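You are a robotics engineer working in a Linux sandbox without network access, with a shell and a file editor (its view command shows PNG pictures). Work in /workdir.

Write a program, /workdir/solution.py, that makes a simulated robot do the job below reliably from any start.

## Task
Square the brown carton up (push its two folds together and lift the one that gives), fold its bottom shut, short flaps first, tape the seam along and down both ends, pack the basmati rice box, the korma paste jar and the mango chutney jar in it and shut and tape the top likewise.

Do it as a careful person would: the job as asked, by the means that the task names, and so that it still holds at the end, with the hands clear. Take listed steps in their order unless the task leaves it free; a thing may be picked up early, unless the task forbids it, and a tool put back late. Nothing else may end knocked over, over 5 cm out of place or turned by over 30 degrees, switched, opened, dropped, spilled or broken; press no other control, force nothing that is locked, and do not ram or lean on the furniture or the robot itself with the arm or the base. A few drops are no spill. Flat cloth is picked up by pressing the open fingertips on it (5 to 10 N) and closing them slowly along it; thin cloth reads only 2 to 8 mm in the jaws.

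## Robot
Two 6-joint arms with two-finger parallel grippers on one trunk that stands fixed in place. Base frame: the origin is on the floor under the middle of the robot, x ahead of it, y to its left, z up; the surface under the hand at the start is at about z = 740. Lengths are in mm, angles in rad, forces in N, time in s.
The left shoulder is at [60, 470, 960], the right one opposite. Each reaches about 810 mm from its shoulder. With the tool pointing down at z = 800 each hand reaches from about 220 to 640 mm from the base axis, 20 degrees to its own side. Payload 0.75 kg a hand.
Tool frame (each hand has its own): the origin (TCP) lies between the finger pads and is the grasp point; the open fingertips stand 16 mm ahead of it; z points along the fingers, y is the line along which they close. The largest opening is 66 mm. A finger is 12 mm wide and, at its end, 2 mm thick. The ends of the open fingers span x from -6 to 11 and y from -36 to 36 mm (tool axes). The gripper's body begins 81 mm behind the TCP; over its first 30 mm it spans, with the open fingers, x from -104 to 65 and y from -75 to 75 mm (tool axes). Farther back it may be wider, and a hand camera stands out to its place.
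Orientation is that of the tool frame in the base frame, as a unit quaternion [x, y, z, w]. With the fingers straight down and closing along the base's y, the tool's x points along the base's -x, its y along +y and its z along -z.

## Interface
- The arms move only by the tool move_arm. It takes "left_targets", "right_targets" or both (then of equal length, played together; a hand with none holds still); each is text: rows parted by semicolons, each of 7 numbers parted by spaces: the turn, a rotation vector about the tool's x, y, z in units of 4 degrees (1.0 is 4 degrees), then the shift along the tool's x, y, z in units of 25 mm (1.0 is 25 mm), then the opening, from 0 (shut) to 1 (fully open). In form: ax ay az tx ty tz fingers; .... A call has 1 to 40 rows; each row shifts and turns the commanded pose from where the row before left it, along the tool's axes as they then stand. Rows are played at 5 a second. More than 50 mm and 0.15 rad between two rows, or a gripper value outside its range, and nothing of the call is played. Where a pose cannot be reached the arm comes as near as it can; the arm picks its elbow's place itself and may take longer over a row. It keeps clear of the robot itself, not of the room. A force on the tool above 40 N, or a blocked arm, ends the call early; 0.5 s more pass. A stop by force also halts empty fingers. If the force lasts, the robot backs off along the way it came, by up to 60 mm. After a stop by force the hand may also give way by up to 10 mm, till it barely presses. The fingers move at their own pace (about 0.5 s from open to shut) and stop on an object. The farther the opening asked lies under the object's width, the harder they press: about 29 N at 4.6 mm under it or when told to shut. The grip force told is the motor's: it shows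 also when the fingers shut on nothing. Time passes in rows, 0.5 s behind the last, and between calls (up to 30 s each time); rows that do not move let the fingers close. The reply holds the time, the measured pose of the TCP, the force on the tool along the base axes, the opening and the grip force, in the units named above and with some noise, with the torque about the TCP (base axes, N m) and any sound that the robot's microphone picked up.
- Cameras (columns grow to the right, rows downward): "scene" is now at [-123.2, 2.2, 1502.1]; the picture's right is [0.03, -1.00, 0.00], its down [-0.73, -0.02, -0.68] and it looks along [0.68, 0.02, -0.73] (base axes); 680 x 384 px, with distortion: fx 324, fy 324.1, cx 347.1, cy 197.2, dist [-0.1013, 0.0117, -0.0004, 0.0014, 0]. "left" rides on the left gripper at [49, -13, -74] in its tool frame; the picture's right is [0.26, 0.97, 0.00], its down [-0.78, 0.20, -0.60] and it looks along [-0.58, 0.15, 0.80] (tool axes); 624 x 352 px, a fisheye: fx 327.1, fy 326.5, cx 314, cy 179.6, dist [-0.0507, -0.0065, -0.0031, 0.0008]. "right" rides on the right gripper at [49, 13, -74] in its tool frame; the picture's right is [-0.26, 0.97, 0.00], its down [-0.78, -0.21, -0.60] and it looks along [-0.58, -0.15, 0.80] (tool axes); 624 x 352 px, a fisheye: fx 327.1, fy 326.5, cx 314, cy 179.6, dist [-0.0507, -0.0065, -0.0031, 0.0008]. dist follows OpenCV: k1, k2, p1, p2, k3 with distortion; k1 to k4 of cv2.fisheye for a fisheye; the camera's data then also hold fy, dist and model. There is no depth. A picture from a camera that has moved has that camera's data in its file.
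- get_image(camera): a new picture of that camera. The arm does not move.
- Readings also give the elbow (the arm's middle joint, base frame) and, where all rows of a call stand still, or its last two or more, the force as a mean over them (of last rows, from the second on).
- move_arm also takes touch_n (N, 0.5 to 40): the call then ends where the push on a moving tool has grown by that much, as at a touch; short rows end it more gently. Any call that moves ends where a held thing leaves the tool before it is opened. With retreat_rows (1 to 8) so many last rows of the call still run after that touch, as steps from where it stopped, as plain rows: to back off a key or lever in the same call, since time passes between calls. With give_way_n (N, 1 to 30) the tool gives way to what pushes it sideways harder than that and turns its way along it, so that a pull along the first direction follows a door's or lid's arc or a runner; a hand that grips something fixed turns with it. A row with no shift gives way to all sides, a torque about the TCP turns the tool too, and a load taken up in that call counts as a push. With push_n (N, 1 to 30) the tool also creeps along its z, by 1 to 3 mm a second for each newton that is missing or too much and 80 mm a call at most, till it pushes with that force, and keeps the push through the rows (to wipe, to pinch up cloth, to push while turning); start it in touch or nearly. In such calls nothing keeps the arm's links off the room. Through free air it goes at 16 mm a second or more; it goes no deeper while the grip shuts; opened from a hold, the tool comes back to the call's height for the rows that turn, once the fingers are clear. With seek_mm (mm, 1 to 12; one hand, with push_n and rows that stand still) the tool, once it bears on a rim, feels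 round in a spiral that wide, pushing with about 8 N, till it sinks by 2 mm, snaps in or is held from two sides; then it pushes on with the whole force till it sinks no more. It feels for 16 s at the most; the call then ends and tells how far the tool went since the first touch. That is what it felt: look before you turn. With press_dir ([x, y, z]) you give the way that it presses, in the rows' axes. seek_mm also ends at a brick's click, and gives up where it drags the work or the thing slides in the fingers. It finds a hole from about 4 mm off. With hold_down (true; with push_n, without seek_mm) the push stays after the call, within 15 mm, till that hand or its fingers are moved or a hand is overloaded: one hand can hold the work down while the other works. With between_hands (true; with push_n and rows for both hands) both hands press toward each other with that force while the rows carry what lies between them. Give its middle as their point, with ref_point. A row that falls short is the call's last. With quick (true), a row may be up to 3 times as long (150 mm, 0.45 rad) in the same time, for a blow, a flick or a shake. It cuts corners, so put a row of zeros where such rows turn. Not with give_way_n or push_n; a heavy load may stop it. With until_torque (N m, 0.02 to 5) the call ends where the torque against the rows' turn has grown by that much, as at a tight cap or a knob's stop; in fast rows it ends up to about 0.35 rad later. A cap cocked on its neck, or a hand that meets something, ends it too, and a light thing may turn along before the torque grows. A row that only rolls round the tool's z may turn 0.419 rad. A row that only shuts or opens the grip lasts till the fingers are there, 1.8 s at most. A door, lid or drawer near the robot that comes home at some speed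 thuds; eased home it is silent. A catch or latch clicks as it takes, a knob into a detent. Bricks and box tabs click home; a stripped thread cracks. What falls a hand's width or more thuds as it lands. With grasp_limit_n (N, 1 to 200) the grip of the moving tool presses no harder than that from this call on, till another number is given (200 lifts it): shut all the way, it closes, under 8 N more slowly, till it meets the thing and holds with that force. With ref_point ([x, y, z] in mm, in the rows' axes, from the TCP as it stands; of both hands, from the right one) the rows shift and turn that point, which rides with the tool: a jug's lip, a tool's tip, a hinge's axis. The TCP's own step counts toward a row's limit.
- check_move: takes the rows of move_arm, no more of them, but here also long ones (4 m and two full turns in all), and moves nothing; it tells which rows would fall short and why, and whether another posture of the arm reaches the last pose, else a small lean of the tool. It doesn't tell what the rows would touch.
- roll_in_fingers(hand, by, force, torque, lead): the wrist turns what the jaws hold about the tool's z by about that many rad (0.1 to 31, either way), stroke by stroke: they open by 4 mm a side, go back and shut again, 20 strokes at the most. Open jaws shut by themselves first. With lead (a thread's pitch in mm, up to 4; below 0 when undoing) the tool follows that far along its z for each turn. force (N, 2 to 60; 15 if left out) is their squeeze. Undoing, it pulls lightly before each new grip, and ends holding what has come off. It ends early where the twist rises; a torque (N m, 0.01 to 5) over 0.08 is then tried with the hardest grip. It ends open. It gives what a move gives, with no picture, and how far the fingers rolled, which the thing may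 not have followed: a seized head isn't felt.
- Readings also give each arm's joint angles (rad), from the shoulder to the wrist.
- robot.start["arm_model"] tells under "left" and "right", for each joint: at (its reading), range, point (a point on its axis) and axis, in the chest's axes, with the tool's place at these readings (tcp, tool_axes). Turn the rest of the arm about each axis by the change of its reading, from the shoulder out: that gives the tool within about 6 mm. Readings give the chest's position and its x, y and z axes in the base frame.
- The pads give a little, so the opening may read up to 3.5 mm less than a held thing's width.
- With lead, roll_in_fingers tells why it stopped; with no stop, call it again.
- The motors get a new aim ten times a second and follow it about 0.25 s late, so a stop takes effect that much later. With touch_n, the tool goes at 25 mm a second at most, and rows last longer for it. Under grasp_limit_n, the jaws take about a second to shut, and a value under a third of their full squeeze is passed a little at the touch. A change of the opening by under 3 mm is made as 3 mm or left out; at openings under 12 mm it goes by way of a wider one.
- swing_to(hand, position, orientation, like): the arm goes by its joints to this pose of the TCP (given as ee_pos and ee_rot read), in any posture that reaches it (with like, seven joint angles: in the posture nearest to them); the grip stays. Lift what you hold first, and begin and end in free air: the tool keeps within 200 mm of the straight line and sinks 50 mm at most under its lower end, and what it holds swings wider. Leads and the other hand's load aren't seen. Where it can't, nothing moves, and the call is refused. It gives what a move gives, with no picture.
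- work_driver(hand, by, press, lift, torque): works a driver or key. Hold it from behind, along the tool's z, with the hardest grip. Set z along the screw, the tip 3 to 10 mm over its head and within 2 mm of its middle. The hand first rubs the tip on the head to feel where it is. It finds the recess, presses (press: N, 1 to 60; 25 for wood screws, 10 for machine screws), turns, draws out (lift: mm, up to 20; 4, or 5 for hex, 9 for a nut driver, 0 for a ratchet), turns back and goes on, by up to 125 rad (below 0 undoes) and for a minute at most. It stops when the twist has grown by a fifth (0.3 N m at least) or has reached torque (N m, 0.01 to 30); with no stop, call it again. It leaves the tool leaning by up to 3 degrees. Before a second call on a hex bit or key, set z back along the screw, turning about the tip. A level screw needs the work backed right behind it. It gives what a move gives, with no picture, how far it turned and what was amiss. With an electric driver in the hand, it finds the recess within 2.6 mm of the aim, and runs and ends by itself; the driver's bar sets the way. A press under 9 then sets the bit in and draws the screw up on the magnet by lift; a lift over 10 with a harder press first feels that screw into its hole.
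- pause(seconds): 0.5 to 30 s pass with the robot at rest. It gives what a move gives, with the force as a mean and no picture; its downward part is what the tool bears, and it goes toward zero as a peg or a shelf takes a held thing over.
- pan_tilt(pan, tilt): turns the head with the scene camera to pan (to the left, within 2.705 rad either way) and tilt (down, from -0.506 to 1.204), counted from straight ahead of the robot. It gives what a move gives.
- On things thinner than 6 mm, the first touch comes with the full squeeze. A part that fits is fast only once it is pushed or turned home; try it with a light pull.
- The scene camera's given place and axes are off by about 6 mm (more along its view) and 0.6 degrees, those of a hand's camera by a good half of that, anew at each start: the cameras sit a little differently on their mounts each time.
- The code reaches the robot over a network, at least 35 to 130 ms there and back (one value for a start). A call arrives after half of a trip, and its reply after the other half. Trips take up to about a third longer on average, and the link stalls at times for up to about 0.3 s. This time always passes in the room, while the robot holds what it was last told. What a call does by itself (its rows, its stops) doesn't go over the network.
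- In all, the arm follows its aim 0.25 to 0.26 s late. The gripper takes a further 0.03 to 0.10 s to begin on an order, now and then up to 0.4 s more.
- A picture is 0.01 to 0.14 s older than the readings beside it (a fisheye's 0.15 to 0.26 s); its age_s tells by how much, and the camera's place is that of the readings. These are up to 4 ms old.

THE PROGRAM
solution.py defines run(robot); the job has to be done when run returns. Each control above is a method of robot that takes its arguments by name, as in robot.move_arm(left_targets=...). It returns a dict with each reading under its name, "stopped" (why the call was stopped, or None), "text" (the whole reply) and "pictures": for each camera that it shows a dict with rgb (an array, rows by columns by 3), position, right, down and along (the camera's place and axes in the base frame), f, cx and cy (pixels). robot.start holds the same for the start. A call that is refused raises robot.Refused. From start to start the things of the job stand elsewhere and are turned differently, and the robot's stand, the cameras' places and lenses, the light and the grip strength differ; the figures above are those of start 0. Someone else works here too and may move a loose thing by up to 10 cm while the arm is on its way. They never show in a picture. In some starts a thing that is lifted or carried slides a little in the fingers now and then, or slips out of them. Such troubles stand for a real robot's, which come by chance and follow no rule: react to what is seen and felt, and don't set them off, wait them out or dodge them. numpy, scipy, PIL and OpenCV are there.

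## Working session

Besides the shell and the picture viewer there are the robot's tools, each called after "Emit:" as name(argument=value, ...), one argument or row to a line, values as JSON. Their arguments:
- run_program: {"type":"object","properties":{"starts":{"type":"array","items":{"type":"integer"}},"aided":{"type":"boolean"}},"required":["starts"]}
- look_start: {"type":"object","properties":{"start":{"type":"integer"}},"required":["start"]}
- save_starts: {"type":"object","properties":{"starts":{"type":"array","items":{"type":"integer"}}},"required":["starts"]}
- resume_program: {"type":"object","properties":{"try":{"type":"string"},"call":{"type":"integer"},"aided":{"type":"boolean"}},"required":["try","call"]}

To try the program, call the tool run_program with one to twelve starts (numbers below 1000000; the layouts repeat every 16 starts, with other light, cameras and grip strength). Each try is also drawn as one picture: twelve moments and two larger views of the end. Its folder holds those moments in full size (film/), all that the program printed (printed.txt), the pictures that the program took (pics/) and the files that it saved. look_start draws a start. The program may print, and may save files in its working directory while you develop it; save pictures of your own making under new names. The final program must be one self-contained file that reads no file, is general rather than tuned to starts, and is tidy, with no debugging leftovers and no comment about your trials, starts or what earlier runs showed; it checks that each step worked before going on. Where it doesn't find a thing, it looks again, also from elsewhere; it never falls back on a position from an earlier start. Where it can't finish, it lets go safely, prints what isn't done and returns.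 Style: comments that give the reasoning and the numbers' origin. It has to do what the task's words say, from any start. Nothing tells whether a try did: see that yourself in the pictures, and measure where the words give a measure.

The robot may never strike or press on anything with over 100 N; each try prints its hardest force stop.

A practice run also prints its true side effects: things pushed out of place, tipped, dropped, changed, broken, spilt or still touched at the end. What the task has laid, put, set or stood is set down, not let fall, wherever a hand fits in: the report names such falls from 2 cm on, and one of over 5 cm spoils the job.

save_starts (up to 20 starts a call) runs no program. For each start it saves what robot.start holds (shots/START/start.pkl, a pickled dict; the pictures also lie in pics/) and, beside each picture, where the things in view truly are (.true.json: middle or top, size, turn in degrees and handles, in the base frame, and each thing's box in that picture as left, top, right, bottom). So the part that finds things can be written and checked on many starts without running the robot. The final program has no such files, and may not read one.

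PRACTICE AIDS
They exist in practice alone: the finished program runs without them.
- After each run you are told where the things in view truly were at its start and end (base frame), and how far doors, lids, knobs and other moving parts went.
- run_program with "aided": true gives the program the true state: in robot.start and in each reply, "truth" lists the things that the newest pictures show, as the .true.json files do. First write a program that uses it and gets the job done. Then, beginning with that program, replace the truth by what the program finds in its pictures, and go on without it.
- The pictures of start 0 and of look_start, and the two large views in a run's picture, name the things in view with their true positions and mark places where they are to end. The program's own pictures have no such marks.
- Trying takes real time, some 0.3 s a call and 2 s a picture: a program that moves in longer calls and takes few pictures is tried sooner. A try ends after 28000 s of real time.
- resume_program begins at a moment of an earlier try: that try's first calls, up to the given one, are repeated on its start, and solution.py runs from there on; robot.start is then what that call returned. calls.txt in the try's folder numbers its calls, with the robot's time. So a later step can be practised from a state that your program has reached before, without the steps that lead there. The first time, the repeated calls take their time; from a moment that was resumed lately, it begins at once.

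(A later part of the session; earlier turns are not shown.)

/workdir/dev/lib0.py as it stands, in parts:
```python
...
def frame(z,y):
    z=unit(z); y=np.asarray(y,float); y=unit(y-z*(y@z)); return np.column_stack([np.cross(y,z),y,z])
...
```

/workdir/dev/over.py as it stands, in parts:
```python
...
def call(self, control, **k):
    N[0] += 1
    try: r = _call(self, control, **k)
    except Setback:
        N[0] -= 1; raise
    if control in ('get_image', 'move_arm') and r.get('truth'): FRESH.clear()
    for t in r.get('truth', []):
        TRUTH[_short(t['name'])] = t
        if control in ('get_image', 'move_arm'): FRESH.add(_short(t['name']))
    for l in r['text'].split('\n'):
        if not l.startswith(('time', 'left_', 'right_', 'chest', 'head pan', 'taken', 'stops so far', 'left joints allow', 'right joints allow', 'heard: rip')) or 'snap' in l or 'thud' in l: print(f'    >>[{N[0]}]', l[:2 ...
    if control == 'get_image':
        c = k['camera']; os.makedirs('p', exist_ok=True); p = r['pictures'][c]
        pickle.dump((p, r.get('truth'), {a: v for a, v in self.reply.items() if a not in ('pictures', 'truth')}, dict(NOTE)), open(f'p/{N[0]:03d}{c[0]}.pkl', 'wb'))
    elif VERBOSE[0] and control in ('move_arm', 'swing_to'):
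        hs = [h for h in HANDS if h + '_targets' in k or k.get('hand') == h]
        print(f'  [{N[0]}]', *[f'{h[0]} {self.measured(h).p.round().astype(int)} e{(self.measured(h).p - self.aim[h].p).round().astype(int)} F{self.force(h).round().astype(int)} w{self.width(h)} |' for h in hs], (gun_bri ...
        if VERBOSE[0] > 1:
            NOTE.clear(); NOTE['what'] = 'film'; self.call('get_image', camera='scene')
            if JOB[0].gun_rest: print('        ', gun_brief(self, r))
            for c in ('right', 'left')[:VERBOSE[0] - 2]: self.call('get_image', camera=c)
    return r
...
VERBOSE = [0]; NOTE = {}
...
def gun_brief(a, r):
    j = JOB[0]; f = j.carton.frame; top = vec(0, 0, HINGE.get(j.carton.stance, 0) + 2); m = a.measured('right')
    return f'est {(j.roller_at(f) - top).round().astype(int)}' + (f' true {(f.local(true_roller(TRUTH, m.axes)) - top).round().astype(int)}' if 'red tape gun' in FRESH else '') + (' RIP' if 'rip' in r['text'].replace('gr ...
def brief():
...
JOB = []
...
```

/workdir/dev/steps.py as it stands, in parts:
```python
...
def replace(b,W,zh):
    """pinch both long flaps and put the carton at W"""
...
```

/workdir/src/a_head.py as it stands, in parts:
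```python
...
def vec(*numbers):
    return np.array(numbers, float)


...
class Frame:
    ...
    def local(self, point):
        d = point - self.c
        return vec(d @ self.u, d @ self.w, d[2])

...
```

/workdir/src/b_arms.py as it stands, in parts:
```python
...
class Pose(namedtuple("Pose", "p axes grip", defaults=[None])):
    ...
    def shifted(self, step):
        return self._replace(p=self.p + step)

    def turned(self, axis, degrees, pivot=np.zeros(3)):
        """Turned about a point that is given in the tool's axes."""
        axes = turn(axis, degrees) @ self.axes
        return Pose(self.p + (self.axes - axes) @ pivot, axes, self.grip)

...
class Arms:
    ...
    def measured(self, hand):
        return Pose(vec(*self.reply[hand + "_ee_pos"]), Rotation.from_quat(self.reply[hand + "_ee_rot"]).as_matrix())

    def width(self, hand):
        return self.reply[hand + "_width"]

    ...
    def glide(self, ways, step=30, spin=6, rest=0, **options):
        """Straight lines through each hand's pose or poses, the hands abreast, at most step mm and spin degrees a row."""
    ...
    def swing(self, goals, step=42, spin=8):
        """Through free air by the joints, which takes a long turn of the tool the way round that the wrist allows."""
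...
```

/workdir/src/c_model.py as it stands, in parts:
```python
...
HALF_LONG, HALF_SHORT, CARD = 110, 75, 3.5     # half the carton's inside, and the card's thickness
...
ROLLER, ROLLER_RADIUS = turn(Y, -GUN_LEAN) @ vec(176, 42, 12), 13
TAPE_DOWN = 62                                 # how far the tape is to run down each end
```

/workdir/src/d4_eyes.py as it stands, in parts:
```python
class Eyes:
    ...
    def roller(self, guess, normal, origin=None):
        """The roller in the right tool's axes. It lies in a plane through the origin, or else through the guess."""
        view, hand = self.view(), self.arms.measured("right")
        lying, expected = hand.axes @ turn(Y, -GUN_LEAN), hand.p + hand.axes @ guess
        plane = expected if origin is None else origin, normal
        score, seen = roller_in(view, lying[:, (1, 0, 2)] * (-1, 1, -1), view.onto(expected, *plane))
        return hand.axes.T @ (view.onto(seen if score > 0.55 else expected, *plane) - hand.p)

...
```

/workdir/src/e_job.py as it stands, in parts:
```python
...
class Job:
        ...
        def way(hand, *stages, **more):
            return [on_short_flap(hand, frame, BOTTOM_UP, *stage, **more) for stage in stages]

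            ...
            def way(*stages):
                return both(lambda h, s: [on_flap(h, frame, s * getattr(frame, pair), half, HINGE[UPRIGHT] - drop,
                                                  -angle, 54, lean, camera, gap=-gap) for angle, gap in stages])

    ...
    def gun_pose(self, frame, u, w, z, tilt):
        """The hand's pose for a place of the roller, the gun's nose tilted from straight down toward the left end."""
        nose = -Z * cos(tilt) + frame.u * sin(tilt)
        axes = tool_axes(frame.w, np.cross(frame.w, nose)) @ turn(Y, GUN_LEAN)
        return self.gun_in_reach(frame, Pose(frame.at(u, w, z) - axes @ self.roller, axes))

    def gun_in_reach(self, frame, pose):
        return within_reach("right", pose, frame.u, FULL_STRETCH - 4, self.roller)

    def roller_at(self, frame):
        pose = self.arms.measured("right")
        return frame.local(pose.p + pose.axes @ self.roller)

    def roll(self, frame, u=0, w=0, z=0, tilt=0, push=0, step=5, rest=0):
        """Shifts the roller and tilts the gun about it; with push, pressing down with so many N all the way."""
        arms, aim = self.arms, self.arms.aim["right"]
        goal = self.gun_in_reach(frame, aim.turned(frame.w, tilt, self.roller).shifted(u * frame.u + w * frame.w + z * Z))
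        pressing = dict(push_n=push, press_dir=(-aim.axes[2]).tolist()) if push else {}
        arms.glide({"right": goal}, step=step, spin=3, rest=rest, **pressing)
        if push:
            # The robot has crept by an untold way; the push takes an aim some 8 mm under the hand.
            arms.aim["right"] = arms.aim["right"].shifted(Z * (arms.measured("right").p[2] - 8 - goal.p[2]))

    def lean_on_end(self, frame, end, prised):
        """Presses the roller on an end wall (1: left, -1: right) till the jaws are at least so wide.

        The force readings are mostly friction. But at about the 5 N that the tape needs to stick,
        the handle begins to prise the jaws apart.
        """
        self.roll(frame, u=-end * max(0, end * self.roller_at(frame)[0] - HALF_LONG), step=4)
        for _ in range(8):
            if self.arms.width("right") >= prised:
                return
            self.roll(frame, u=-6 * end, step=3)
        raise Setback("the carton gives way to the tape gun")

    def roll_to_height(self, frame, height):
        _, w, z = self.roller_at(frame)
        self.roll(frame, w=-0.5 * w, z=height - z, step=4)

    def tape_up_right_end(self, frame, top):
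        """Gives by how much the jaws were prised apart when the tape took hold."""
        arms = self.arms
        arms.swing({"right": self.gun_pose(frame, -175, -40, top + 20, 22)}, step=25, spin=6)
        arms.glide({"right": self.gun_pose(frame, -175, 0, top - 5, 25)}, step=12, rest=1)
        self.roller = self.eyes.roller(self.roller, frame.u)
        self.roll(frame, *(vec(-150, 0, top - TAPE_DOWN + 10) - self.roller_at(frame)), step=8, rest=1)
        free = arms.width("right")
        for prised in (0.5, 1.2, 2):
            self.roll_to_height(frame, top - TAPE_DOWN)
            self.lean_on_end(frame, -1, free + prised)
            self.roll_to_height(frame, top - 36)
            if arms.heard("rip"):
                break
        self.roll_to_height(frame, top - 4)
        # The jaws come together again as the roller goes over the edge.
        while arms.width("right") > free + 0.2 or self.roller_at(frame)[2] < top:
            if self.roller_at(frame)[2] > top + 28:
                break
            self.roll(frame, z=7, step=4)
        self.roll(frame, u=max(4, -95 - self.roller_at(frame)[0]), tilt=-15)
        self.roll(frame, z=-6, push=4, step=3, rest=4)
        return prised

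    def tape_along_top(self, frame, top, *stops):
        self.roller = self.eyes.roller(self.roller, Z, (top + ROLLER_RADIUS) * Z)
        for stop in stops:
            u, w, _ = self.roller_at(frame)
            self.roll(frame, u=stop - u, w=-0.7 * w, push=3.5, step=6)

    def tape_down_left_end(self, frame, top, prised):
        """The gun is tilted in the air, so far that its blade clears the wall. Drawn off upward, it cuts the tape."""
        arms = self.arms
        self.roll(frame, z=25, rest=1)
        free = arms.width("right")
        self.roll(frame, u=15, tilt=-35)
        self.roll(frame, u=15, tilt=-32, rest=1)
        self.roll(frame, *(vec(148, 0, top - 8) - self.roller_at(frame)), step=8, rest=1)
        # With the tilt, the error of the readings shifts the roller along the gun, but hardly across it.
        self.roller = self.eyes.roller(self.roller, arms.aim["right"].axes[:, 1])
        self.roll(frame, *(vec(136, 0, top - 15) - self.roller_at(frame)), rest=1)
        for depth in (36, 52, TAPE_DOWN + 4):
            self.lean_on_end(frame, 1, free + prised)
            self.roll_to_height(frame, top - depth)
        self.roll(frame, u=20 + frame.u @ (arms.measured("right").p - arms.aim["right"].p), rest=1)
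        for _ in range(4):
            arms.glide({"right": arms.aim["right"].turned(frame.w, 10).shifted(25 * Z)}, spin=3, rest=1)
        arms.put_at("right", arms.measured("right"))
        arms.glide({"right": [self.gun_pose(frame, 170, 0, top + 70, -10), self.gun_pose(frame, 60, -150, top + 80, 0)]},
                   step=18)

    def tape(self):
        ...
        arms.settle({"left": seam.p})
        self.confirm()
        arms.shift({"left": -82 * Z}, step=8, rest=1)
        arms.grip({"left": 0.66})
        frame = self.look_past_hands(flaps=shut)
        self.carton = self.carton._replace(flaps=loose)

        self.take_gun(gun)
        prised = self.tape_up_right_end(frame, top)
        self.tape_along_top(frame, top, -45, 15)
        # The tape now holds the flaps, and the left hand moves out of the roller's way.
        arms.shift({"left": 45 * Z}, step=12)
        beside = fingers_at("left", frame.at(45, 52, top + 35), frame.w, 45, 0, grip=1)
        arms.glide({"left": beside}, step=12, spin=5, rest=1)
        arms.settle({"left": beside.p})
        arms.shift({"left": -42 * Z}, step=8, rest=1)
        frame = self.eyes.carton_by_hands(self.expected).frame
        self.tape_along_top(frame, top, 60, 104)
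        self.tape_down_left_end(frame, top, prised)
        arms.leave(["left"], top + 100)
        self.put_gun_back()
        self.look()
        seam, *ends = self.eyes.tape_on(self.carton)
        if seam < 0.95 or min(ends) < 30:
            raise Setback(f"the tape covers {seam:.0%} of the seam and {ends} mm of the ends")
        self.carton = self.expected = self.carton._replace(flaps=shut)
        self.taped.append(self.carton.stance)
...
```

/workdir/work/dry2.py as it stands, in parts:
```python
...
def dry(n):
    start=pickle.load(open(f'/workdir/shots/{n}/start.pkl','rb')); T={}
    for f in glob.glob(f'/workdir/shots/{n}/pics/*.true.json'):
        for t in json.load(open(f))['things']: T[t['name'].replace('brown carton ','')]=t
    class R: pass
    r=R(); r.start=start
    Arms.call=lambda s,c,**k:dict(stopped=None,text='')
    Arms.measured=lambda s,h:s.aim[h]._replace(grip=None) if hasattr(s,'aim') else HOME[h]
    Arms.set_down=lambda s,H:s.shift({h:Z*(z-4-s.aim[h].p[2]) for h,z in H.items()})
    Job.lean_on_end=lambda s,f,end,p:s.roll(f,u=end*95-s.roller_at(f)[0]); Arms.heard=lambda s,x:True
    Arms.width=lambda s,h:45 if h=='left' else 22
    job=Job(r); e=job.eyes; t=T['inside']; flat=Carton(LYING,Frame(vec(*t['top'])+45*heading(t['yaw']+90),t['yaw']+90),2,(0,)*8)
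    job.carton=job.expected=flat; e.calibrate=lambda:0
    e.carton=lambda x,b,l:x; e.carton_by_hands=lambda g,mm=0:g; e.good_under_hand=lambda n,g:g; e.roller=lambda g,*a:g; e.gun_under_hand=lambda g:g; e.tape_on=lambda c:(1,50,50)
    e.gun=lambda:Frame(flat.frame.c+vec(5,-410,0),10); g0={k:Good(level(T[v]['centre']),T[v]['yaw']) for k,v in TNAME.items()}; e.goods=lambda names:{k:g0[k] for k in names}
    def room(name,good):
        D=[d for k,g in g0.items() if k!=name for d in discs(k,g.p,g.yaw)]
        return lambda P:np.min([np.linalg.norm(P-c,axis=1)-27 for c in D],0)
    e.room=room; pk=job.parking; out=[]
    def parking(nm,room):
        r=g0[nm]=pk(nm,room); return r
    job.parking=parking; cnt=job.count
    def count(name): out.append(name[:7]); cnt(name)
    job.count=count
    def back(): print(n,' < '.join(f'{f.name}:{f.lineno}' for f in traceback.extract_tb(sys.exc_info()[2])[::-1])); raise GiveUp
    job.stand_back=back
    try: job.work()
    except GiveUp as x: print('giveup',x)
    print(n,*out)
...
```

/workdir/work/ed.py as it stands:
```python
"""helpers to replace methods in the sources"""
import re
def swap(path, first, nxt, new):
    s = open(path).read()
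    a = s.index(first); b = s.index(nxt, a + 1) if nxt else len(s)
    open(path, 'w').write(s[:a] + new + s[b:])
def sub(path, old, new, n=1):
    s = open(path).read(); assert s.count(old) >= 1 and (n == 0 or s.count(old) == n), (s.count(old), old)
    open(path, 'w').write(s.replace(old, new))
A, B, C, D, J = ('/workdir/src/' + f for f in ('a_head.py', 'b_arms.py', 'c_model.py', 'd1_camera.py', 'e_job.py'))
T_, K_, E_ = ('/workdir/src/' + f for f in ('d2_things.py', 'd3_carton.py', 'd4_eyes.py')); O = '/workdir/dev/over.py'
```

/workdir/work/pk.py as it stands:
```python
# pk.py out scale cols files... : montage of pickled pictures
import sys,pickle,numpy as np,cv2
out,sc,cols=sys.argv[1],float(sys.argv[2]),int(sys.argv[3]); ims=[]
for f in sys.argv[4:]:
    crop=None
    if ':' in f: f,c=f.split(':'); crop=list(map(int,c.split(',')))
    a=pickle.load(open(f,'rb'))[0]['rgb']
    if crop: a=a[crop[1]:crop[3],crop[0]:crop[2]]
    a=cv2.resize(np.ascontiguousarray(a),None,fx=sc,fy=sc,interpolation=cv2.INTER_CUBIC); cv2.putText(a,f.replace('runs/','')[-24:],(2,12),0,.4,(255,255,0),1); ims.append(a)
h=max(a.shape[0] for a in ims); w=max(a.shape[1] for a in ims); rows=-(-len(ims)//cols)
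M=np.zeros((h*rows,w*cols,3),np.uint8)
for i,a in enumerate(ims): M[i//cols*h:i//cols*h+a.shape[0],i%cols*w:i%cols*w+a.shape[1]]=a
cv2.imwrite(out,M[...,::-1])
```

```bash
cd /workdir; ./tl $(ls runs | tail -1)
```

```text
== 7 tape @119 t=224 real 187
 [154] gun_under_hand 0.3s: [477.7 -478.9] 7 err [23.7 -7.9] -3
 [163] r [430 -499 950] e[-6 2 -18] F[2 0 -11] w21.9 | est [-473 -254 11] true [-463 -249 15]
 [165] r [550 -247 1070] e[1 -4 -16] F[-10 -1 -6] w21.9 | est [-176 -47 5] true [-180 -56 -6]
 [167] r [575 -218 1039] e[-1 -4 -17] F[-14 -4 -7] w21.9 | est [-174 -9 -21] true [-179 -18 -33]
 [169] roller 0.1s: [183.9 38.2 2.8] guess [176. 42. 12.] at [-174.5 -18.6 889.5] true [-178.6 -18.5 886.2]
 [170] r [566 -188 1017] e[2 -3 -16] F[5 1 -1] w21.9 | est [-153 3 -52] true [-156 3 -55]
 [172] r [564 -188 1007] e[0 -2 -16] F[4 1 -1] w21.9 | est [-150 1 -62] true [-153 1 -65]
 [174] r [536 -173 993] e[6 -8 -30] F[17 5 -5] w21.9 | est [-118 -2 -75] true [-122 -3 -79]
 [176] r [533 -174 994] e[9 -12 -29] F[18 4 -4] w21.9 | est [-117 -3 -75] true [-121 -4 -79]
 [178] r [531 -174 994] e[11 -15 -29] F[19 3 -5] w21.9 | est [-116 -5 -76] true [-119 -6 -79]
 [180] r [528 -173 994] e[13 -18 -29] F[19 3 -4] w22.0 | est [-114 -5 -77] true [-121 -6 -82]
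 [182] r [522 -170 995] e[13 -18 -28] F[17 2 -4] w22.4 | est [-108 -5 -76] true [-119 -5 -85]
 [184] r [522 -165 1028] e[12 -15 -35] F[6 0 -10] w22.7 | est [-104 -2 -41] true [-120 -2 -52]
 [186] r [522 -163 1021] e[11 -14 -21] F[12 2 -1] w22.7 | est [-105 2 -50] true [-121 2 -62]
 [188] r [522 -163 1021] e[11 -13 -22] F[12 1 -2] w22.7 | est [-105 2 -50] true [-121 2 -62]
 [190] r [521 -164 1014] e[15 -18 -28] F[19 2 -4] w22.7 | est [-104 -1 -57] true [-120 -2 -68]
 [192] r [517 -162 1014] e[16 -19 -29] F[19 3 -4] w23.1 | est [-101 0 -58] true [-119 -2 -71]
 [194] r [516 -162 1030] e[15 -19 -34] F[6 -1 -12] w23.1 | est [-100 -3 -42] true [-121 -4 -55]
 [196] r [516 -161 1023] e[15 -20 -21] F[14 1 -2] w23.1 | est [-101 1 -49] true [-121 0 -63]
 [198] r [516 -161 1023] e[15 -20 -21] F[11 0 -2] w23.0 | est [-101 1 -49] true [-121 0 -63]
 [200] r [515 -162 1018] e[19 -23 -26] F[18 2 -4] w23.0 | est [-101 0 -55] true [-119 0 -67]
 [202] r [514 -162 1017] e[22 -26 -27] F[21 2 -5] w23.0 | est [-100 0 -56] true [-121 -1 -69]
 [204] r [512 -162 1018] e[25 -29 -26] F[21 0 -3] w23.1 | est [-100 0 -57] true [-119 -2 -69]
 [206] r [510 -161 1018] e[29 -32 -25] F[21 0 -5] w23.3 | est [-99 0 -57] true [-120 0 -70]
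 [208] r [507 -160 1020] e[31 -34 -24] F[22 0 -4] w23.5 | est [-98 0 -57] true [-120 -2 -69]
 [210] r [498 -153 1019] e[27 -30 -25] F[21 1 -5] w25.7 | est [-87 0 -57] true [-119 -5 -74]
 [212] r [496 -152 1032] e[25 -29 -33] F[10 -3 -11] w25.7 | est [-86 -4 -45] true [-120 -8 -61]
 [214] r [498 -149 1073] e[26 -28 -33] F[9 -3 -10] w25.7 | est [-85 0 -3] true [-121 -4 -20] RIP
 [216] r [498 -149 1082] e[26 -27 -32] F[7 -4 -10] w25.7 | est [-85 1 5] true [-121 -2 -12] RIP
 [218] r [498 -148 1089] e[26 -27 -32] F[6 -4 -10] w25.7 | est [-85 1 12] true [-121 -2 -5]
 [220] r [498 -148 1095] e[27 -27 -32] F[10 -4 -8] w25.7 | est [-84 2 19] true [-119 -1 3]
 [222] r [474 -121 1108] e[2 0 -27] F[4 2 -4] w21.9 | est [-38 8 40] true [-41 8 36] RIP
 [224] r [437 -96 1132] e[6 2 -27] F[14 9 1] w21.9 | est [-34 11 40] true [-38 12 41]
 [226] r [437 -98 1108] e[5 0 -44] F[13 8 0] w21.9 | est [-35 9 16] true [-39 10 18]
 [228] roller 0.0s: [186.4 34.8 5.4] guess [183.9 38.2 2.8] at [-38.1 10.9 932. ] true [-38.6 9.6 937.1]
 [229] r [437 -105 1106] e[3 2 6] F[12 10 1] w21.9 | est [-41 5 11] true [-41 2 16]
 >>[231] heard: snap, rip, rip
 [231] r [389 -83 1105] e[5 -1 7] F[9 6 4] w21.9 | est [11 3 10] true [11 2 15] RIP
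| est [13 4 10] true [14 3 16]
| est [13 4 10] true [14 3 16]
| est [13 3 10] true [14 3 16]
 [240] roller 0.0s: [182.3 30.2 6.3] guess [186.4 34.8 5.4] at [7.6 4.4 932. ] true [14.2 3.1 935.5]
 [241] r [344 -56 1101] e[5 -1 5] F[6 6 6] w22.1 | est [60 7 10] true [69 2 16] RIP
 [243] r [305 -35 1098] e[5 -1 5] F[6 7 7] w22.2 | est [103 5 7] true [116 -3 16] RIP
 [245] r [299 -36 1109] e[-1 -2 -6] F[-4 -4 -9] w21.9 | est [104 -6 16] true [110 -6 22]
 [247] r [192 30 1118] e[-1 -2 -1] F[1 -11 -10] w21.9 | est [119 -5 20] true [136 0 32]
 [249] r [107 84 1063] e[1 -3 -3] F[4 -15 -6] w21.9 | est [133 -2 17] true [157 4 25]
 [251] r [98 96 1039] e[1 -3 -1] F[3 -11 -4] w21.9 | est [147 3 -6] true [171 7 3]
 [253] roller 0.0s: [157.4 30.2 13.9] guess [182.3 30.2 6.3] at [167.2 11.8 926.6] true [171.4 6.7 922. ]
 [254] r [118 75 1004] e[-2 -1 -14] F[-5 18 -7] w21.9 | est [138 2 -26] true [143 0 -32]
 [256] r [129 62 1004] e[-14 1 -13] F[-7 18 -6] w22.4 | est [124 1 -28] true [136 0 -40]
 [258] r [133 59 1005] e[-15 1 -12] F[-7 17 -6] w22.9 | est [120 1 -27] true [136 -1 -44]
 [260] r [137 56 1005] e[-16 1 -12] F[-8 17 -6] w23.5 | est [115 1 -28] true [136 0 -48]
 [262] r [139 54 1006] e[-19 2 -12] F[-8 17 -6] w23.8 | est [113 1 -28] true [136 0 -50] RIP
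 [264] r [144 52 1006] e[-19 3 -11] F[-8 17 -6] w24.4 | est [108 2 -28] true [135 -5 -54]
 [266] r [146 52 1004] e[-18 2 -5] F[-7 11 -4] w24.4 | est [107 3 -31] true [133 -4 -56]
 [268] r [146 52 1004] e[-18 2 -5] F[-6 11 -3] w24.4 | est [107 3 -31] true [133 -4 -56]
 [270] r [147 49 993] e[-17 0 5] F[-4 3 0] w24.4 | est [106 3 -42] true [135 -2 -69]
 [272] r [147 49 993] e[-17 0 5] F[-5 4 1] w24.4 | est [106 3 -42] true [134 -2 -68]
 [274] r [148 50 973] e[-16 0 8] F[-4 1 2] w24.2 | est [103 4 -61] true [131 -13 -86]
 [276] r [138 62 965] e[2 -6 0] F[3 -12 -3] w24.0 | est [116 5 -67] true [143 -7 -92]
 [278] r [135 63 976] e[-1 -5 -14] F[-2 8 -9] w23.9 | est [137 1 -72] true [165 -1 -94]
 [280] r [138 64 1000] e[2 -4 -15] F[-1 6 -8] w22.8 | est [157 2 -61] true [179 -2 -78]
 [282] r [134 65 1023] e[-1 -3 -17] F[-2 4 -8] w22.6 | est [187 0 -49] true [206 -4 -64]
 >>[284] heard: snap
 [284] r [134 66 1047] e[-1 -1 -18] F[0 5 -9] w22.6 | est [215 1 -31] true [236 -4 -45]
| est [217 -2 -40] true [242 -9 -54]
 [288] r [227 -171 1146] e[1 5 -10] F[2 8 -1] w22.3 | est [63 -147 69] true [76 -156 53]
| est [64 -147 69] true [72 -156 52]
| est [64 -147 69] true [72 -156 52]
 [294] r [433 -452 977] e[-3 3 -6] F[-1 0 1] w21.9 | est [-399 -174 44] true [-409 -153 58]
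 [296] r [428 -499 960] e[-4 3 -5] F[0 -1 2] w21.9 | est [-449 -256 24] true [-466 -242 37]
 [298] r [426 -500 790] e[-6 2 -5] F[1 0 2] w21.9 | est [-449 -260 -147] true [-454 -235 -140]
 [300] r [430 -501 789] e[-8 2 -6] F[-5 2 0] w21.9 | est [-452 -259 -148] true [-458 -235 -141]
 [302] r [432 -501 777] e[-6 2 -4] F[-5 1 4] w21.9 | est [-454 -258 -159] true [-460 -234 -150]
 [304] r [432 -501 772] e[-6 2 -4] F[-5 1 4] w21.9 | est [-454 -258 -164] true [-460 -234 -149]
 [306] r [431 -502 768] e[-7 2 -4] F[-5 1 5] w21.9 | est [-454 -258 -168] true [-459 -234 -152]
 [308] r [432 -502 764] e[-6 2 -5] F[-5 2 4] w21.9 | est [-454 -258 -173] true [-459 -234 -151]
 [310] r [433 -502 762] e[-5 2 -2] F[-6 1 10] w21.9 | est [-456 -258 -173] true [-460 -234 -150]
 [312] r [433 -502 762] e[-5 1 -3] F[-4 2 4] w52.9 | est [-456 -258 -174] true [-461 -234 -151]
 [324] tape_on 0.1s: (np.float64(0.7804878048780488), 68, 32)
!! END [324] GiveUp('patience') :: count:1943
```

```bash
cd /workdir && R=runs/116_start35/p; python3 work/pk.py work/a.png 2 3 $(for n in 221 223 227 232 255 263 275 281 321; do echo $R/${n}s.pkl:220,120,480,340; done); python3 work/pk.py work/b.png 1.5 1 $R/323r.pkl
```

```text
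Traceback (most recent call last):
  File "/workdir/work/pk.py", line 7, in <module>
    a=pickle.load(open(f,'rb'))[0]['rgb']
                  ~~~~^^^^^^^^
FileNotFoundError: [Errno 2] No such file or directory: 'runs/116_start35/p/323r.pkl'
```

View /workdir/work/a.png

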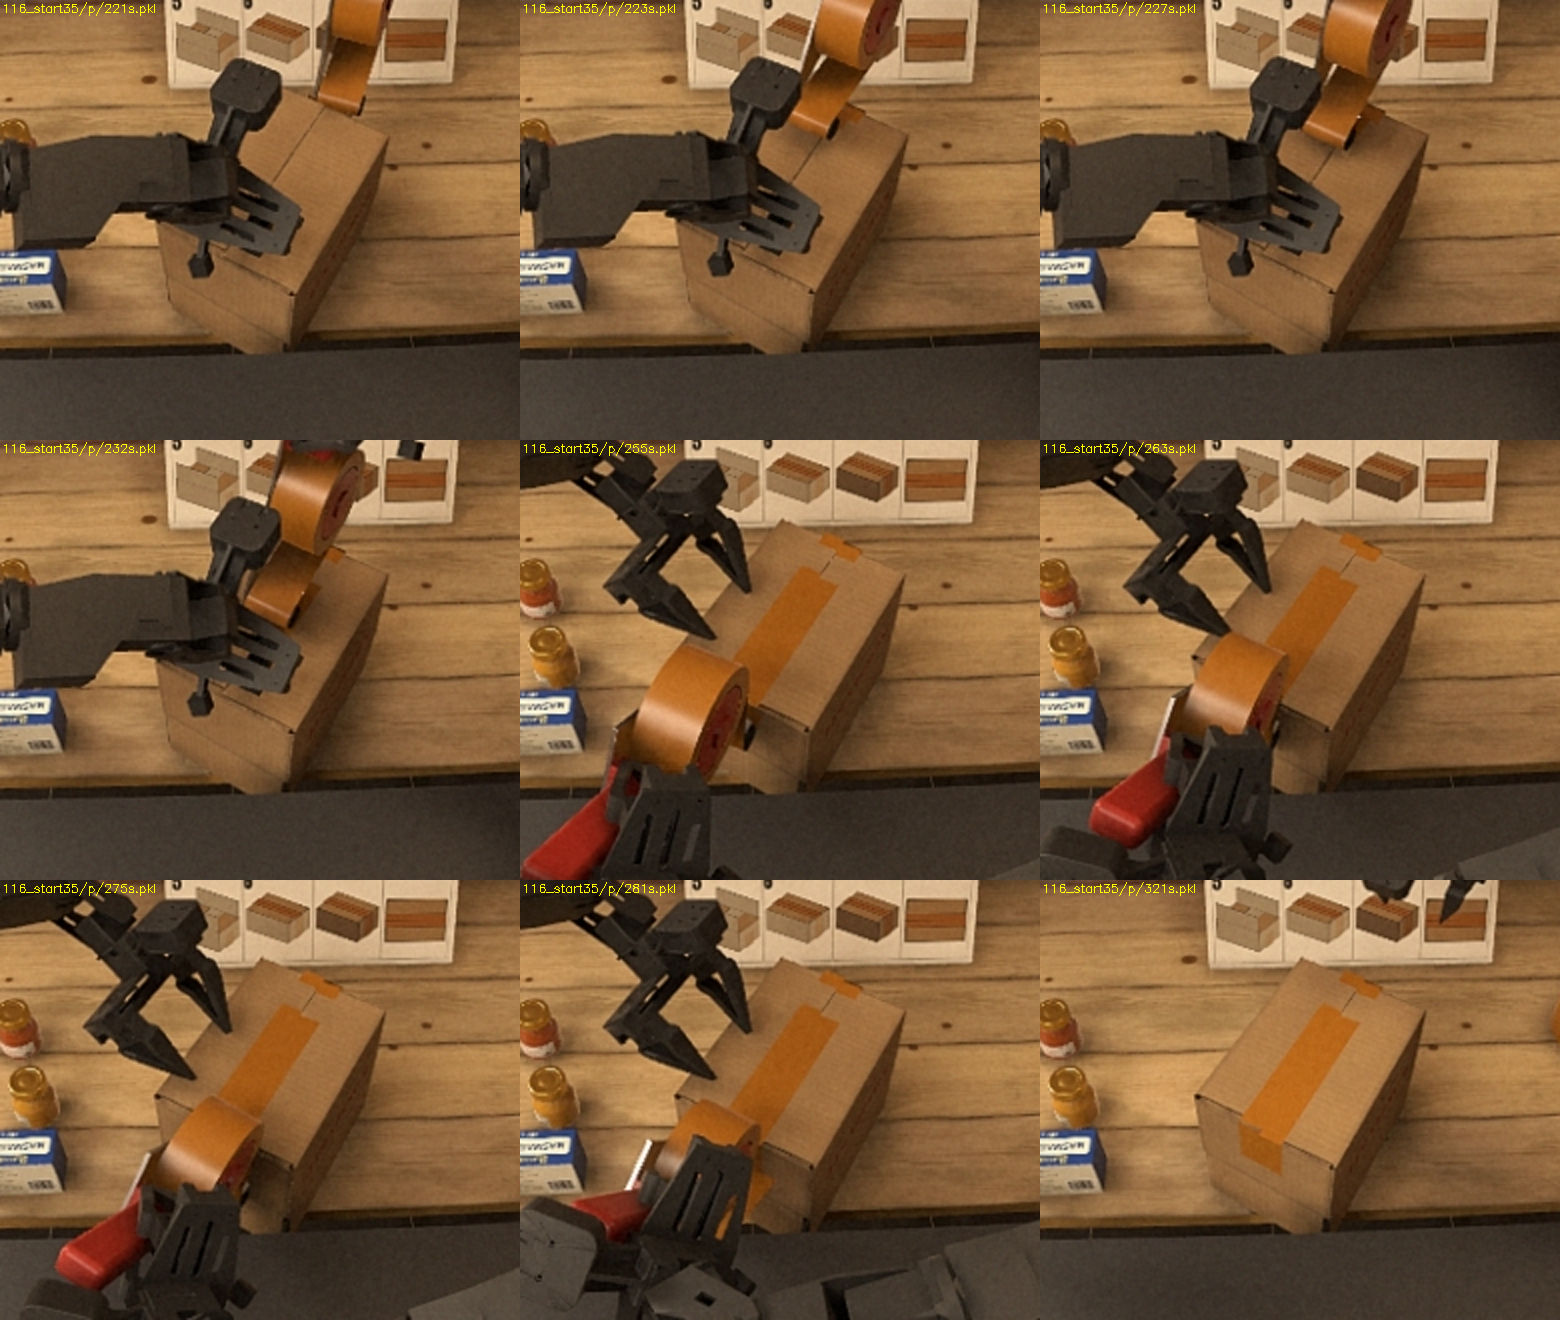

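View /workdir/work/b.png

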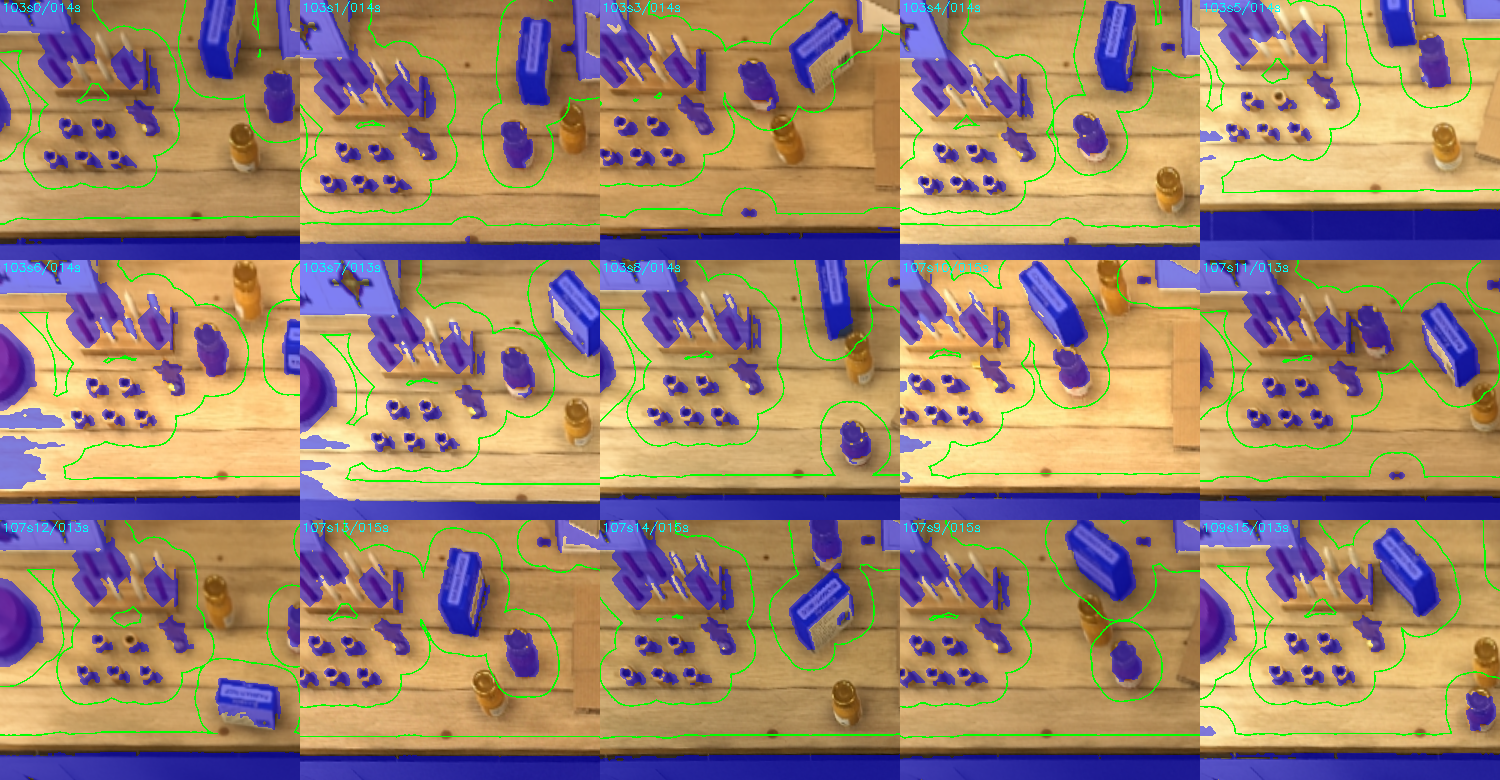

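```bash
cd /workdir && R=runs/116_start35/p; ls $R/*r.pkl runs/111_start3[39]/p/*r.pkl | tr '\n' ' '; python3 work/pk.py work/b.png 1.2 2 $(ls $R/3*r.pkl) $(ls runs/111_start33/p/39*r.pkl)
```

```text
runs/111_start33/p/240r.pkl runs/111_start33/p/309r.pkl runs/111_start33/p/328r.pkl runs/111_start33/p/393r.pkl runs/111_start33/p/529r.pkl runs/111_start33/p/594r.pkl runs/111_start33/p/613r.pkl runs/111_start33/p/681r.pkl runs/111_start39/p/182r.pkl runs/111_start39/p/245r.pkl runs/111_start39/p/272r.pkl runs/111_start39/p/325r.pkl runs/111_start39/p/389r.pkl runs/116_start35/p/154r.pkl runs/116_start35/p/322r.pkl 
```

View /workdir/work/b.png

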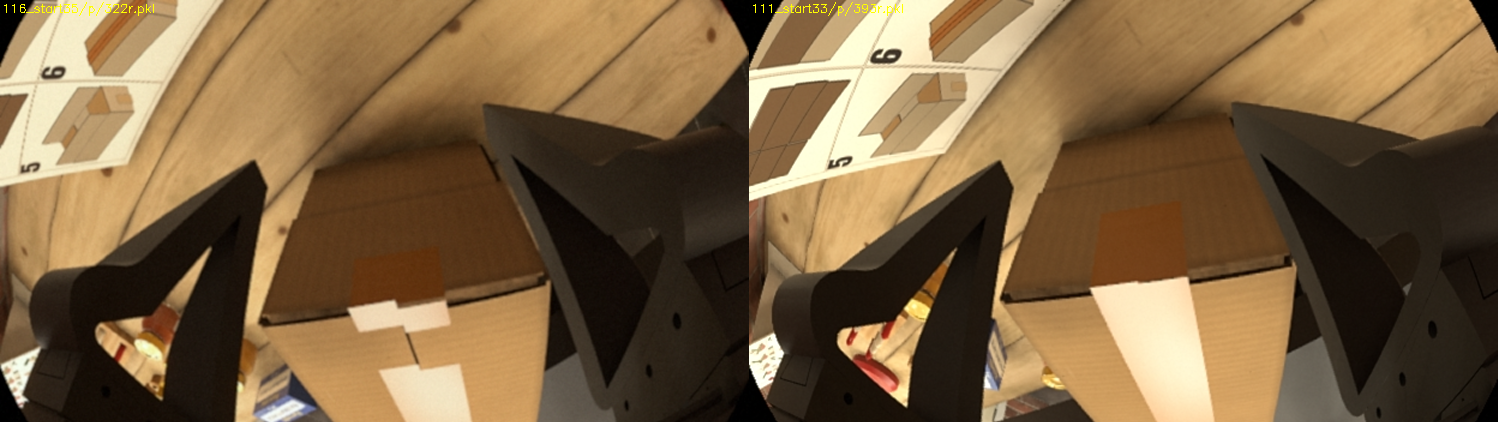

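```bash
cd /workdir && python3 - <<'E'
exec(open('/workdir/work/ed.py').read())
sub(J,'''    def roll(self, frame, u=0, w=0, z=0, tilt=0, push=0, step=5, rest=0):
        """Shifts the roller and tilts the gun about it; with push, pressing down with so many N all the way."""
        arms, aim = self.arms, self.arms.aim["right"]
        goal = self.gun_in_reach(frame, aim.turned(frame.w, tilt, self.roller).shifted(u * frame.u + w * frame.w + z * Z))
''','''    def roll(self, frame, u=0, w=0, z=0, tilt=0, yaw=0, push=0, step=5, rest=0):
        """Shifts the roller and turns the gun about it; with push, pressing down with so many N all the way."""
        arms, aim = self.arms, self.arms.aim["right"]
        goal = aim.turned(Z, yaw, self.roller).turned(frame.w, tilt, self.roller)
        goal = self.gun_in_reach(frame, goal.shifted(u * frame.u + w * frame.w + z * Z))
''')
swap(J,'    def lean_on_end(','    def tape_along_top(','''    def roller_on_end(self, frame, end):
        """Pressed on an end wall (1: left, -1: right), the gun swings in the jaws. Gives the roller's true w and z,
        and how far the hand lags behind its aim: 4 mm and 5.7 mm for each N, which is surer than the force's reading."""
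        hand, aim = self.arms.measured("right").p, self.arms.aim["right"].p
        u, w, z = self.roller_at(frame)
        lever = vec(u, w, z) - frame.local(hand)
        swung = np.clip(HALF_LONG + CARD + ROLLER_RADIUS - end * u, 0, 30)
        return w, z - end * swung * lever[0] / lever[2], end * frame.u @ (hand - aim)

    def lean_on_end(self, frame, end):
        """Presses with the 4 N or so that make the tape stick."""
        self.roll(frame, u=-end * max(0, end * self.roller_at(frame)[0] - HALF_LONG), step=4)
        for _ in range(3):
            missing = 26 - self.roller_on_end(frame, end)[2]
            if missing > 3:
                self.roll(frame, u=-end * missing, step=3)

    def roll_on_end(self, frame, end, height, most_lag):
        w, z, lag = self.roller_on_end(frame, end)
        self.roll(frame, u=end * max(-4, lag - most_lag), w=-0.5 * w, z=height - z, step=4)

    def tape_up_right_end(self, frame, top):
        """As it swings in the jaws, the gun also twists and would bear on its side plate, so it is turned the other way."""
        arms = self.arms
        arms.swing({"right": self.gun_pose(frame, -175, -40, top + 20, 22)}, step=25, spin=6)
        arms.glide({"right": self.gun_pose(frame, -175, 0, top - 5, 25)}, step=12, rest=1)
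        self.roller = self.eyes.roller(self.roller, frame.u)
        self.roll(frame, *(vec(-145, 0, top - TAPE_DOWN + 20) - self.roller_at(frame)), yaw=-TWIST, step=8, rest=1)
        self.lean_on_end(frame, -1)
        for depth in (30, 8):
            self.roll_on_end(frame, -1, top - depth, 26)
        # Eased off first, or the arm would spring so far over the edge that the tape tears.
        for _ in range(5):
            _, z, lag = self.roller_on_end(frame, -1)
            if z > top + 14 or z > top - 6 and lag < 9:
                break
            self.roll_on_end(frame, -1, z + 7, 13)
        self.roll(frame, u=-98 - self.roller_at(frame)[0], tilt=-15, yaw=TWIST)
        self.roll(frame, z=-8, push=4, step=3, rest=6)

''')
sub(J,'def tape_down_left_end(self, frame, top, prised):','def tape_down_left_end(self, frame, top):')
sub(J,'''        free = arms.width("right")
        self.roll(frame, u=15, tilt=-35)
        self.roll(frame, u=15, tilt=-32, rest=1)
        self.roll(frame, *(vec(148, 0, top - 8)''','''        self.roll(frame, u=12, tilt=-35)
        self.roll(frame, u=12, tilt=-32, rest=1)
        self.roll(frame, *(vec(144, 0, top - 4)''')
sub(J,'''        self.roll(frame, *(vec(136, 0, top - 15) - self.roller_at(frame)), rest=1)
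        for depth in (36, 52, TAPE_DOWN + 4):
            self.lean_on_end(frame, 1, free + prised)
            self.roll_to_height(frame, top - depth)
''','''        self.roll(frame, *(vec(138, 0, top - 6) - self.roller_at(frame)), yaw=TWIST, rest=1)
        self.lean_on_end(frame, 1)
        for depth in (45, TAPE_DOWN, TAPE_DOWN + 8):
            self.roll_on_end(frame, 1, top - depth, 26)
''')
sub(J,'prised = self.tape_up_right_end','self.tape_up_right_end'); sub(J,'self.tape_down_left_end(frame, top, prised)','self.tape_down_left_end(frame, top)')
sub(C,'TAPE_DOWN = 62 ','TWIST = 7                                      # of the gun in the jaws, pressed on a wall\nTAPE_DOWN = 62 ')
sub(O,"(' RIP' if 'rip' in r['text'].replace('grip', '') else '')","' RIP' * r['text'].replace('grip', '').count('rip')")
sub(O,"            NOTE.clear(); NOTE['what'] = 'film'; self.call('get_image', camera='scene')\n","            if VERBOSE[0] == 2 and 'tape' in LOUD and not (JOB[0].gun_rest and self.measured('right').p[1] > -300): return r\n            NOTE.clear(); NOTE['what'] = 'film'; self.call('get_image', camera='scene')\n")
E
cat > tl <<'E'
#!/bin/bash
# tl run_start [first last]: the taping, line by line
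grep -v score runs/${1:-$(ls runs | tail -1)}/log.txt | sed 's/\[ \+/[/g; s/  \+/ /g' | awk '/^ \[[0-9]*\] r .*est/{if(l)print l; l=$0; next} /^ est/{if(l){sub(/\| est.*/,"",l); print l "|" $0}; l=""; next} /roller|>>|!!|tape_on|under|^==/{if(l)print l; l=""; print}' | grep -v 'est \[-[3-5][0-9][0-9]' | sed 's/ r \[[^]]*\]//; s/ guess \[[^]]*\]//' | sed -n "${2:-1},${3:-200}p" | cut -c1-${W:-150}
E
python3 work/dry2.py 0; ./bld from=111_start35@119 last=7 loud=tape:2 patience=0
```

```text
Traceback (most recent call last):
  File "/workdir/work/dry2.py", line 34, in <module>
    for n in (map(int,sys.argv[1:]) if sys.argv[1:] else range(16)): dry(n)
                                                                     ~~~^^^
  File "/workdir/work/dry2.py", line 31, in dry
    try: job.work()
         ~~~~~~~~^^
  File "<string>", line 1094, in work
  File "<string>", line 1104, in go_on
  File "<string>", line 1711, in tape
  File "<string>", line 1656, in tape_up_right_end
TypeError: dry.<locals>.<lambda>() missing 1 required positional argument: 'p'
```

Emit:
resume_program(
  try="111_start35",
  call=119,
  aided=true,
)

```text
start 35: the program ran to its end; ended at 409 s after 126 calls; force stops 0; side effects: none; picture: runs/117_start35/film.png
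truly, at the start (base frame, mm): brown carton middle [445.0, -55.0, 742.0], turned -90.0 degrees; basmati rice box middle [561.0, 149.0, 773.0], turned 129.0 degrees; brown carton inside top [400.0, -55.0, 818.0], turned -90.0 degrees; korma paste jar middle [395.0, 218.0, 773.0], turned 142.0 degrees; mango chutney jar middle [500.0, 273.0, 773.0], turned -144.0 degrees; lid middle [395.0, 218.0, 802.0], turned 142.0 degrees; lid middle [500.0, 273.0, 802.0], turned -144.0 degrees; brown carton front bottom flap middle [356.0, -55.0, 742.0], turned to 0.0 degrees (shut 90.0, open 0.0); brown carton left bottom flap middle [360.0, -20.0, 748.0], turned to 0.0 degrees (shut 90.0, open 0.0); brown carton back bottom flap middle [356.0, -205.0, 751.0], turned to 0.0 degrees (shut 90.0, open 0.0); gold star middle [445.0, 395.0, 777.0], turned -90.0 degrees; brown carton left wall middle [445.0, -20.0, 748.0], turned to 2.0 degrees (shut 90.0, open 0.0); brown carton back wall middle [445.0, -205.0, 751.0], turned to 178.0 degrees (shut 90.0, open 0.0); wooden bead middle [380.0, 456.0, 752.0], turned 90.0 degrees; red candle middle [532.0, 423.0, 773.0], turned 90.0 degrees; brown carton left top flap middle [530.0, -20.0, 748.0], turned to 0.0 degrees (shut 90.0, open 0.0)
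truly, at the end (base frame, mm): brown carton middle [306.0, -118.0, 866.0], turned -30.0 degrees; basmati rice box middle [299.0, 243.0, 773.0], turned 92.0 degrees; brown carton inside top [344.0, -51.0, 911.0], turned -30.0 degrees; korma paste jar middle [389.0, 235.0, 773.0], turned 157.0 degrees; mango chutney jar middle [500.0, 273.0, 773.0], turned -144.0 degrees; wooden bead middle [380.0, 456.0, 752.0], turned 90.0 degrees; wooden bead middle [380.0, 518.0, 752.0], turned 90.0 degrees; gold star middle [445.0, 395.0, 777.0], turned -90.0 degrees; wooden bead middle [380.0, 580.0, 752.0], turned 90.0 degrees; wooden bead middle [442.0, 487.0, 752.0], turned 90.0 degrees; wooden bead middle [442.0, 549.0, 752.0], turned 90.0 degrees; red tape gun middle [468.0, -465.0, 769.0], turned 11.0 degrees; lid middle [389.0, 235.0, 802.0], turned 157.0 degrees; white candle middle [532.0, 468.0, 773.0], turned 90.0 degrees; white candle middle [532.0, 513.0, 773.0], turned 90.0 degrees; red candle middle [532.0, 423.0, 773.0], turned 90.0 degrees
truly, parts that move: brown carton front bottom flap turns from 90 (shut) to 0 (open) degrees: 0 at the start, 0 to 90.3 on the way, 90.2 at the end; brown carton left bottom flap turns from 90 (shut) to 0 (open) degrees: 0 at the start, 0 to 90 on the way, 90 at the end; brown carton back bottom flap turns from 90 (shut) to 0 (open) degrees: 0 at the start, 0 to 90.3 on the way, 90.3 at the end; brown carton left wall turns from 90 (shut) to 0 (open) degrees: 2 at the start, 2 to 90.7 on the way, 87.4 at the end; brown carton back wall turns from 90 (shut) to 0 (open) degrees: 178 at the start, 89.3 to 178 on the way, 92.6 at the end; brown carton left top flap turns from 90 (shut) to 0 (open) degrees: 0 at the start, -0.9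 to 0 on the way, -0.8 at the end; brown carton right bottom flap turns from 90 (shut) to 0 (open) degrees: 87.5 at the start, 87.5 to 90 on the way, 90 at the end; brown carton right wall turns from 90 (shut) to 0 (open) degrees: 90.7 at the start, 87.4 to 90.7 on the way, 87.4 at the end
```

```bash
cd /workdir; ./tl
```

```text
== 7 tape @119 t=224 real 4
 [140] gun_under_hand 0.3s: [477.4 -478.8] 8 err [23.4 -7.8] -2
 [146] e[1 -4 -16] F[-13 -2 -7] w21.9 | est [-176 -47 6] true [-179 -56 -8]
 [148] e[-2 -3 -17] F[-14 -4 -6] w21.9 | est [-173 -9 -21] true [-176 -16 -36]
 [150] roller 0.0s: [186.9 36.8 5.5] at [-173.3 -15.8 886.1] true [-176.2 -16.2 882.7]
 [151] e[2 -2 -29] F[17 4 -5] w21.9 | est [-145 1 -52] true [-147 -1 -54]
 [153] e[6 -8 -28] F[17 4 -4] w21.9 | est [-119 -2 -53] true [-122 -2 -55]
 [155] e[12 -16 -26] F[17 2 -4] w22.0 | est [-115 -3 -54] true [-122 -4 -58]
 [157] e[14 -18 -24] F[18 2 -4] w22.3 | est [-112 -4 -53] true [-120 -5 -58]
 [159] e[15 -19 -25] F[17 1 -3] w22.6 | est [-109 -3 -54] true [-122 -4 -63]
 [161] e[13 -17 -32] F[7 -1 -11] w23.0 | est [-103 -4 -25] true [-120 -6 -34]
 [163] e[15 -17 -32] F[8 -1 -11] w23.2 | est [-101 -1 7] true [-121 -2 -4] RIP
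 [165] e[0 -1 -20] F[-6 -2 -7] w21.9 | est [-82 7 30] true [-86 10 28]
 [167] e[3 0 -28] F[1 0 -8] w21.9 | est [-97 6 24] true [-98 8 27]
 [169] e[4 0 -30] F[13 7 5] w21.9 | est [-98 10 14] true [-100 14 16]
 [171] roller 0.0s: [187.3 36.7 10.4] at [-98. 15.4 932. ] true [-100.5 14.4 934.9]
 [172] e[5 0 8] F[11 6 3] w21.9 | est [-47 6 12] true [-47 5 16] RIP
 [174] e[6 -1 5] F[9 6 7] w21.9 | est [14 6 10] true [16 5 16] RIP RIP
 [183] roller 0.0s: [183. 34.1 12.8] at [11.9 7.7 932. ] true [17.8 6.2 936.1]
 [184] e[6 0 5] F[6 6 8] w22.0 | est [61 5 11] true [70 4 17] RIP RIP
 [186] e[6 1 6] F[6 6 7] w22.0 | est [106 4 9] true [114 4 17] RIP
 [188] e[1 -1 -4] F[-3 -6 -9] w21.9 | est [103 -6 20] true [110 -2 27]
 [190] e[1 0 -4] F[2 -8 -7] w21.9 | est [118 -4 20] true [135 4 33]
 [192] e[0 0 -4] F[4 -14 -7] w21.9 | est [130 -3 18] true [154 2 28]
 [194] e[1 -1 -4] F[5 -17 -5] w21.9 | est [143 3 -3] true [169 8 5]
 [196] roller 0.0s: [161. 34. 23.6] at [161.1 14.1 927.6] true [168.6 8.1 924.5]
 [197] e[0 1 -15] F[-4 16 -6] w21.9 | est [140 2 -15] true [149 0 -19]
 [199] e[-12 4 -13] F[-8 16 -6] w22.0 | est [127 1 -16] true [137 0 -21]
 [201] e[-18 5 -11] F[-7 16 -4] w22.6 | est [121 1 -16] true [136 -2 -26] RIP
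 [203] e[-20 6 -10] F[-7 16 -5] w23.4 | est [115 0 -15] true [139 -2 -32]
 [205] e[-24 8 -9] F[-9 15 -4] w23.4 | est [115 1 -15] true [137 -3 -31]
 >>[207] heard: snap
 [207] e[-25 8 8] F[-9 8 5] w23.5 | est [113 7 -14] true [136 3 -31]
 [209] e[-14 4 7] F[-4 3 1] w23.3 | est [102 3 -51] true [127 2 -68]
 [211] e[-18 5 1] F[-6 7 -2] w23.3 | est [102 2 -53] true [127 2 -69]
 [213] e[3 -3 0] F[3 -10 -4] w23.3 | est [113 2 -51] true [136 0 -67]
 [215] e[-2 -1 -16] F[-2 5 -10] w23.3 | est [136 -1 -57] true [161 -5 -72]
 [217] e[0 -1 -16] F[-2 3 -10] w23.3 | est [159 -2 -47] true [186 -4 -60]
 [219] e[-2 0 -17] F[0 4 -9] w22.6 | est [187 -2 -32] true [207 -6 -43]
 [221] e[-1 1 -17] F[-1 5 -10] w22.6 | est [215 -2 -13] true [235 -6 -22]
 [225] e[0 4 -12] F[3 6 0] w22.1 | est [64 -149 67] true [70 -158 54]
 [244] tape_on 0.1s: (np.float64(1.0), 48, 34)
== enough @ 245
```

```bash
cd /workdir && sed -i 's/lambda s,f,end,p:/lambda s,f,end:/' work/dry2.py; R=runs/117_start35/p; python3 work/pk.py work/a.png 5 3 $(for n in 149 162 164 175 ; do echo $R/${n}s.pkl:330,130,430,230; done)  $(for n in 195 198 200 206 210; do echo $R/${n}s.pkl:280,220,380,320; done); python3 work/pk.py work/b.png 1.2 2 $R/140r.pkl $R/243r.pkl
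```

```text
(no output)
```

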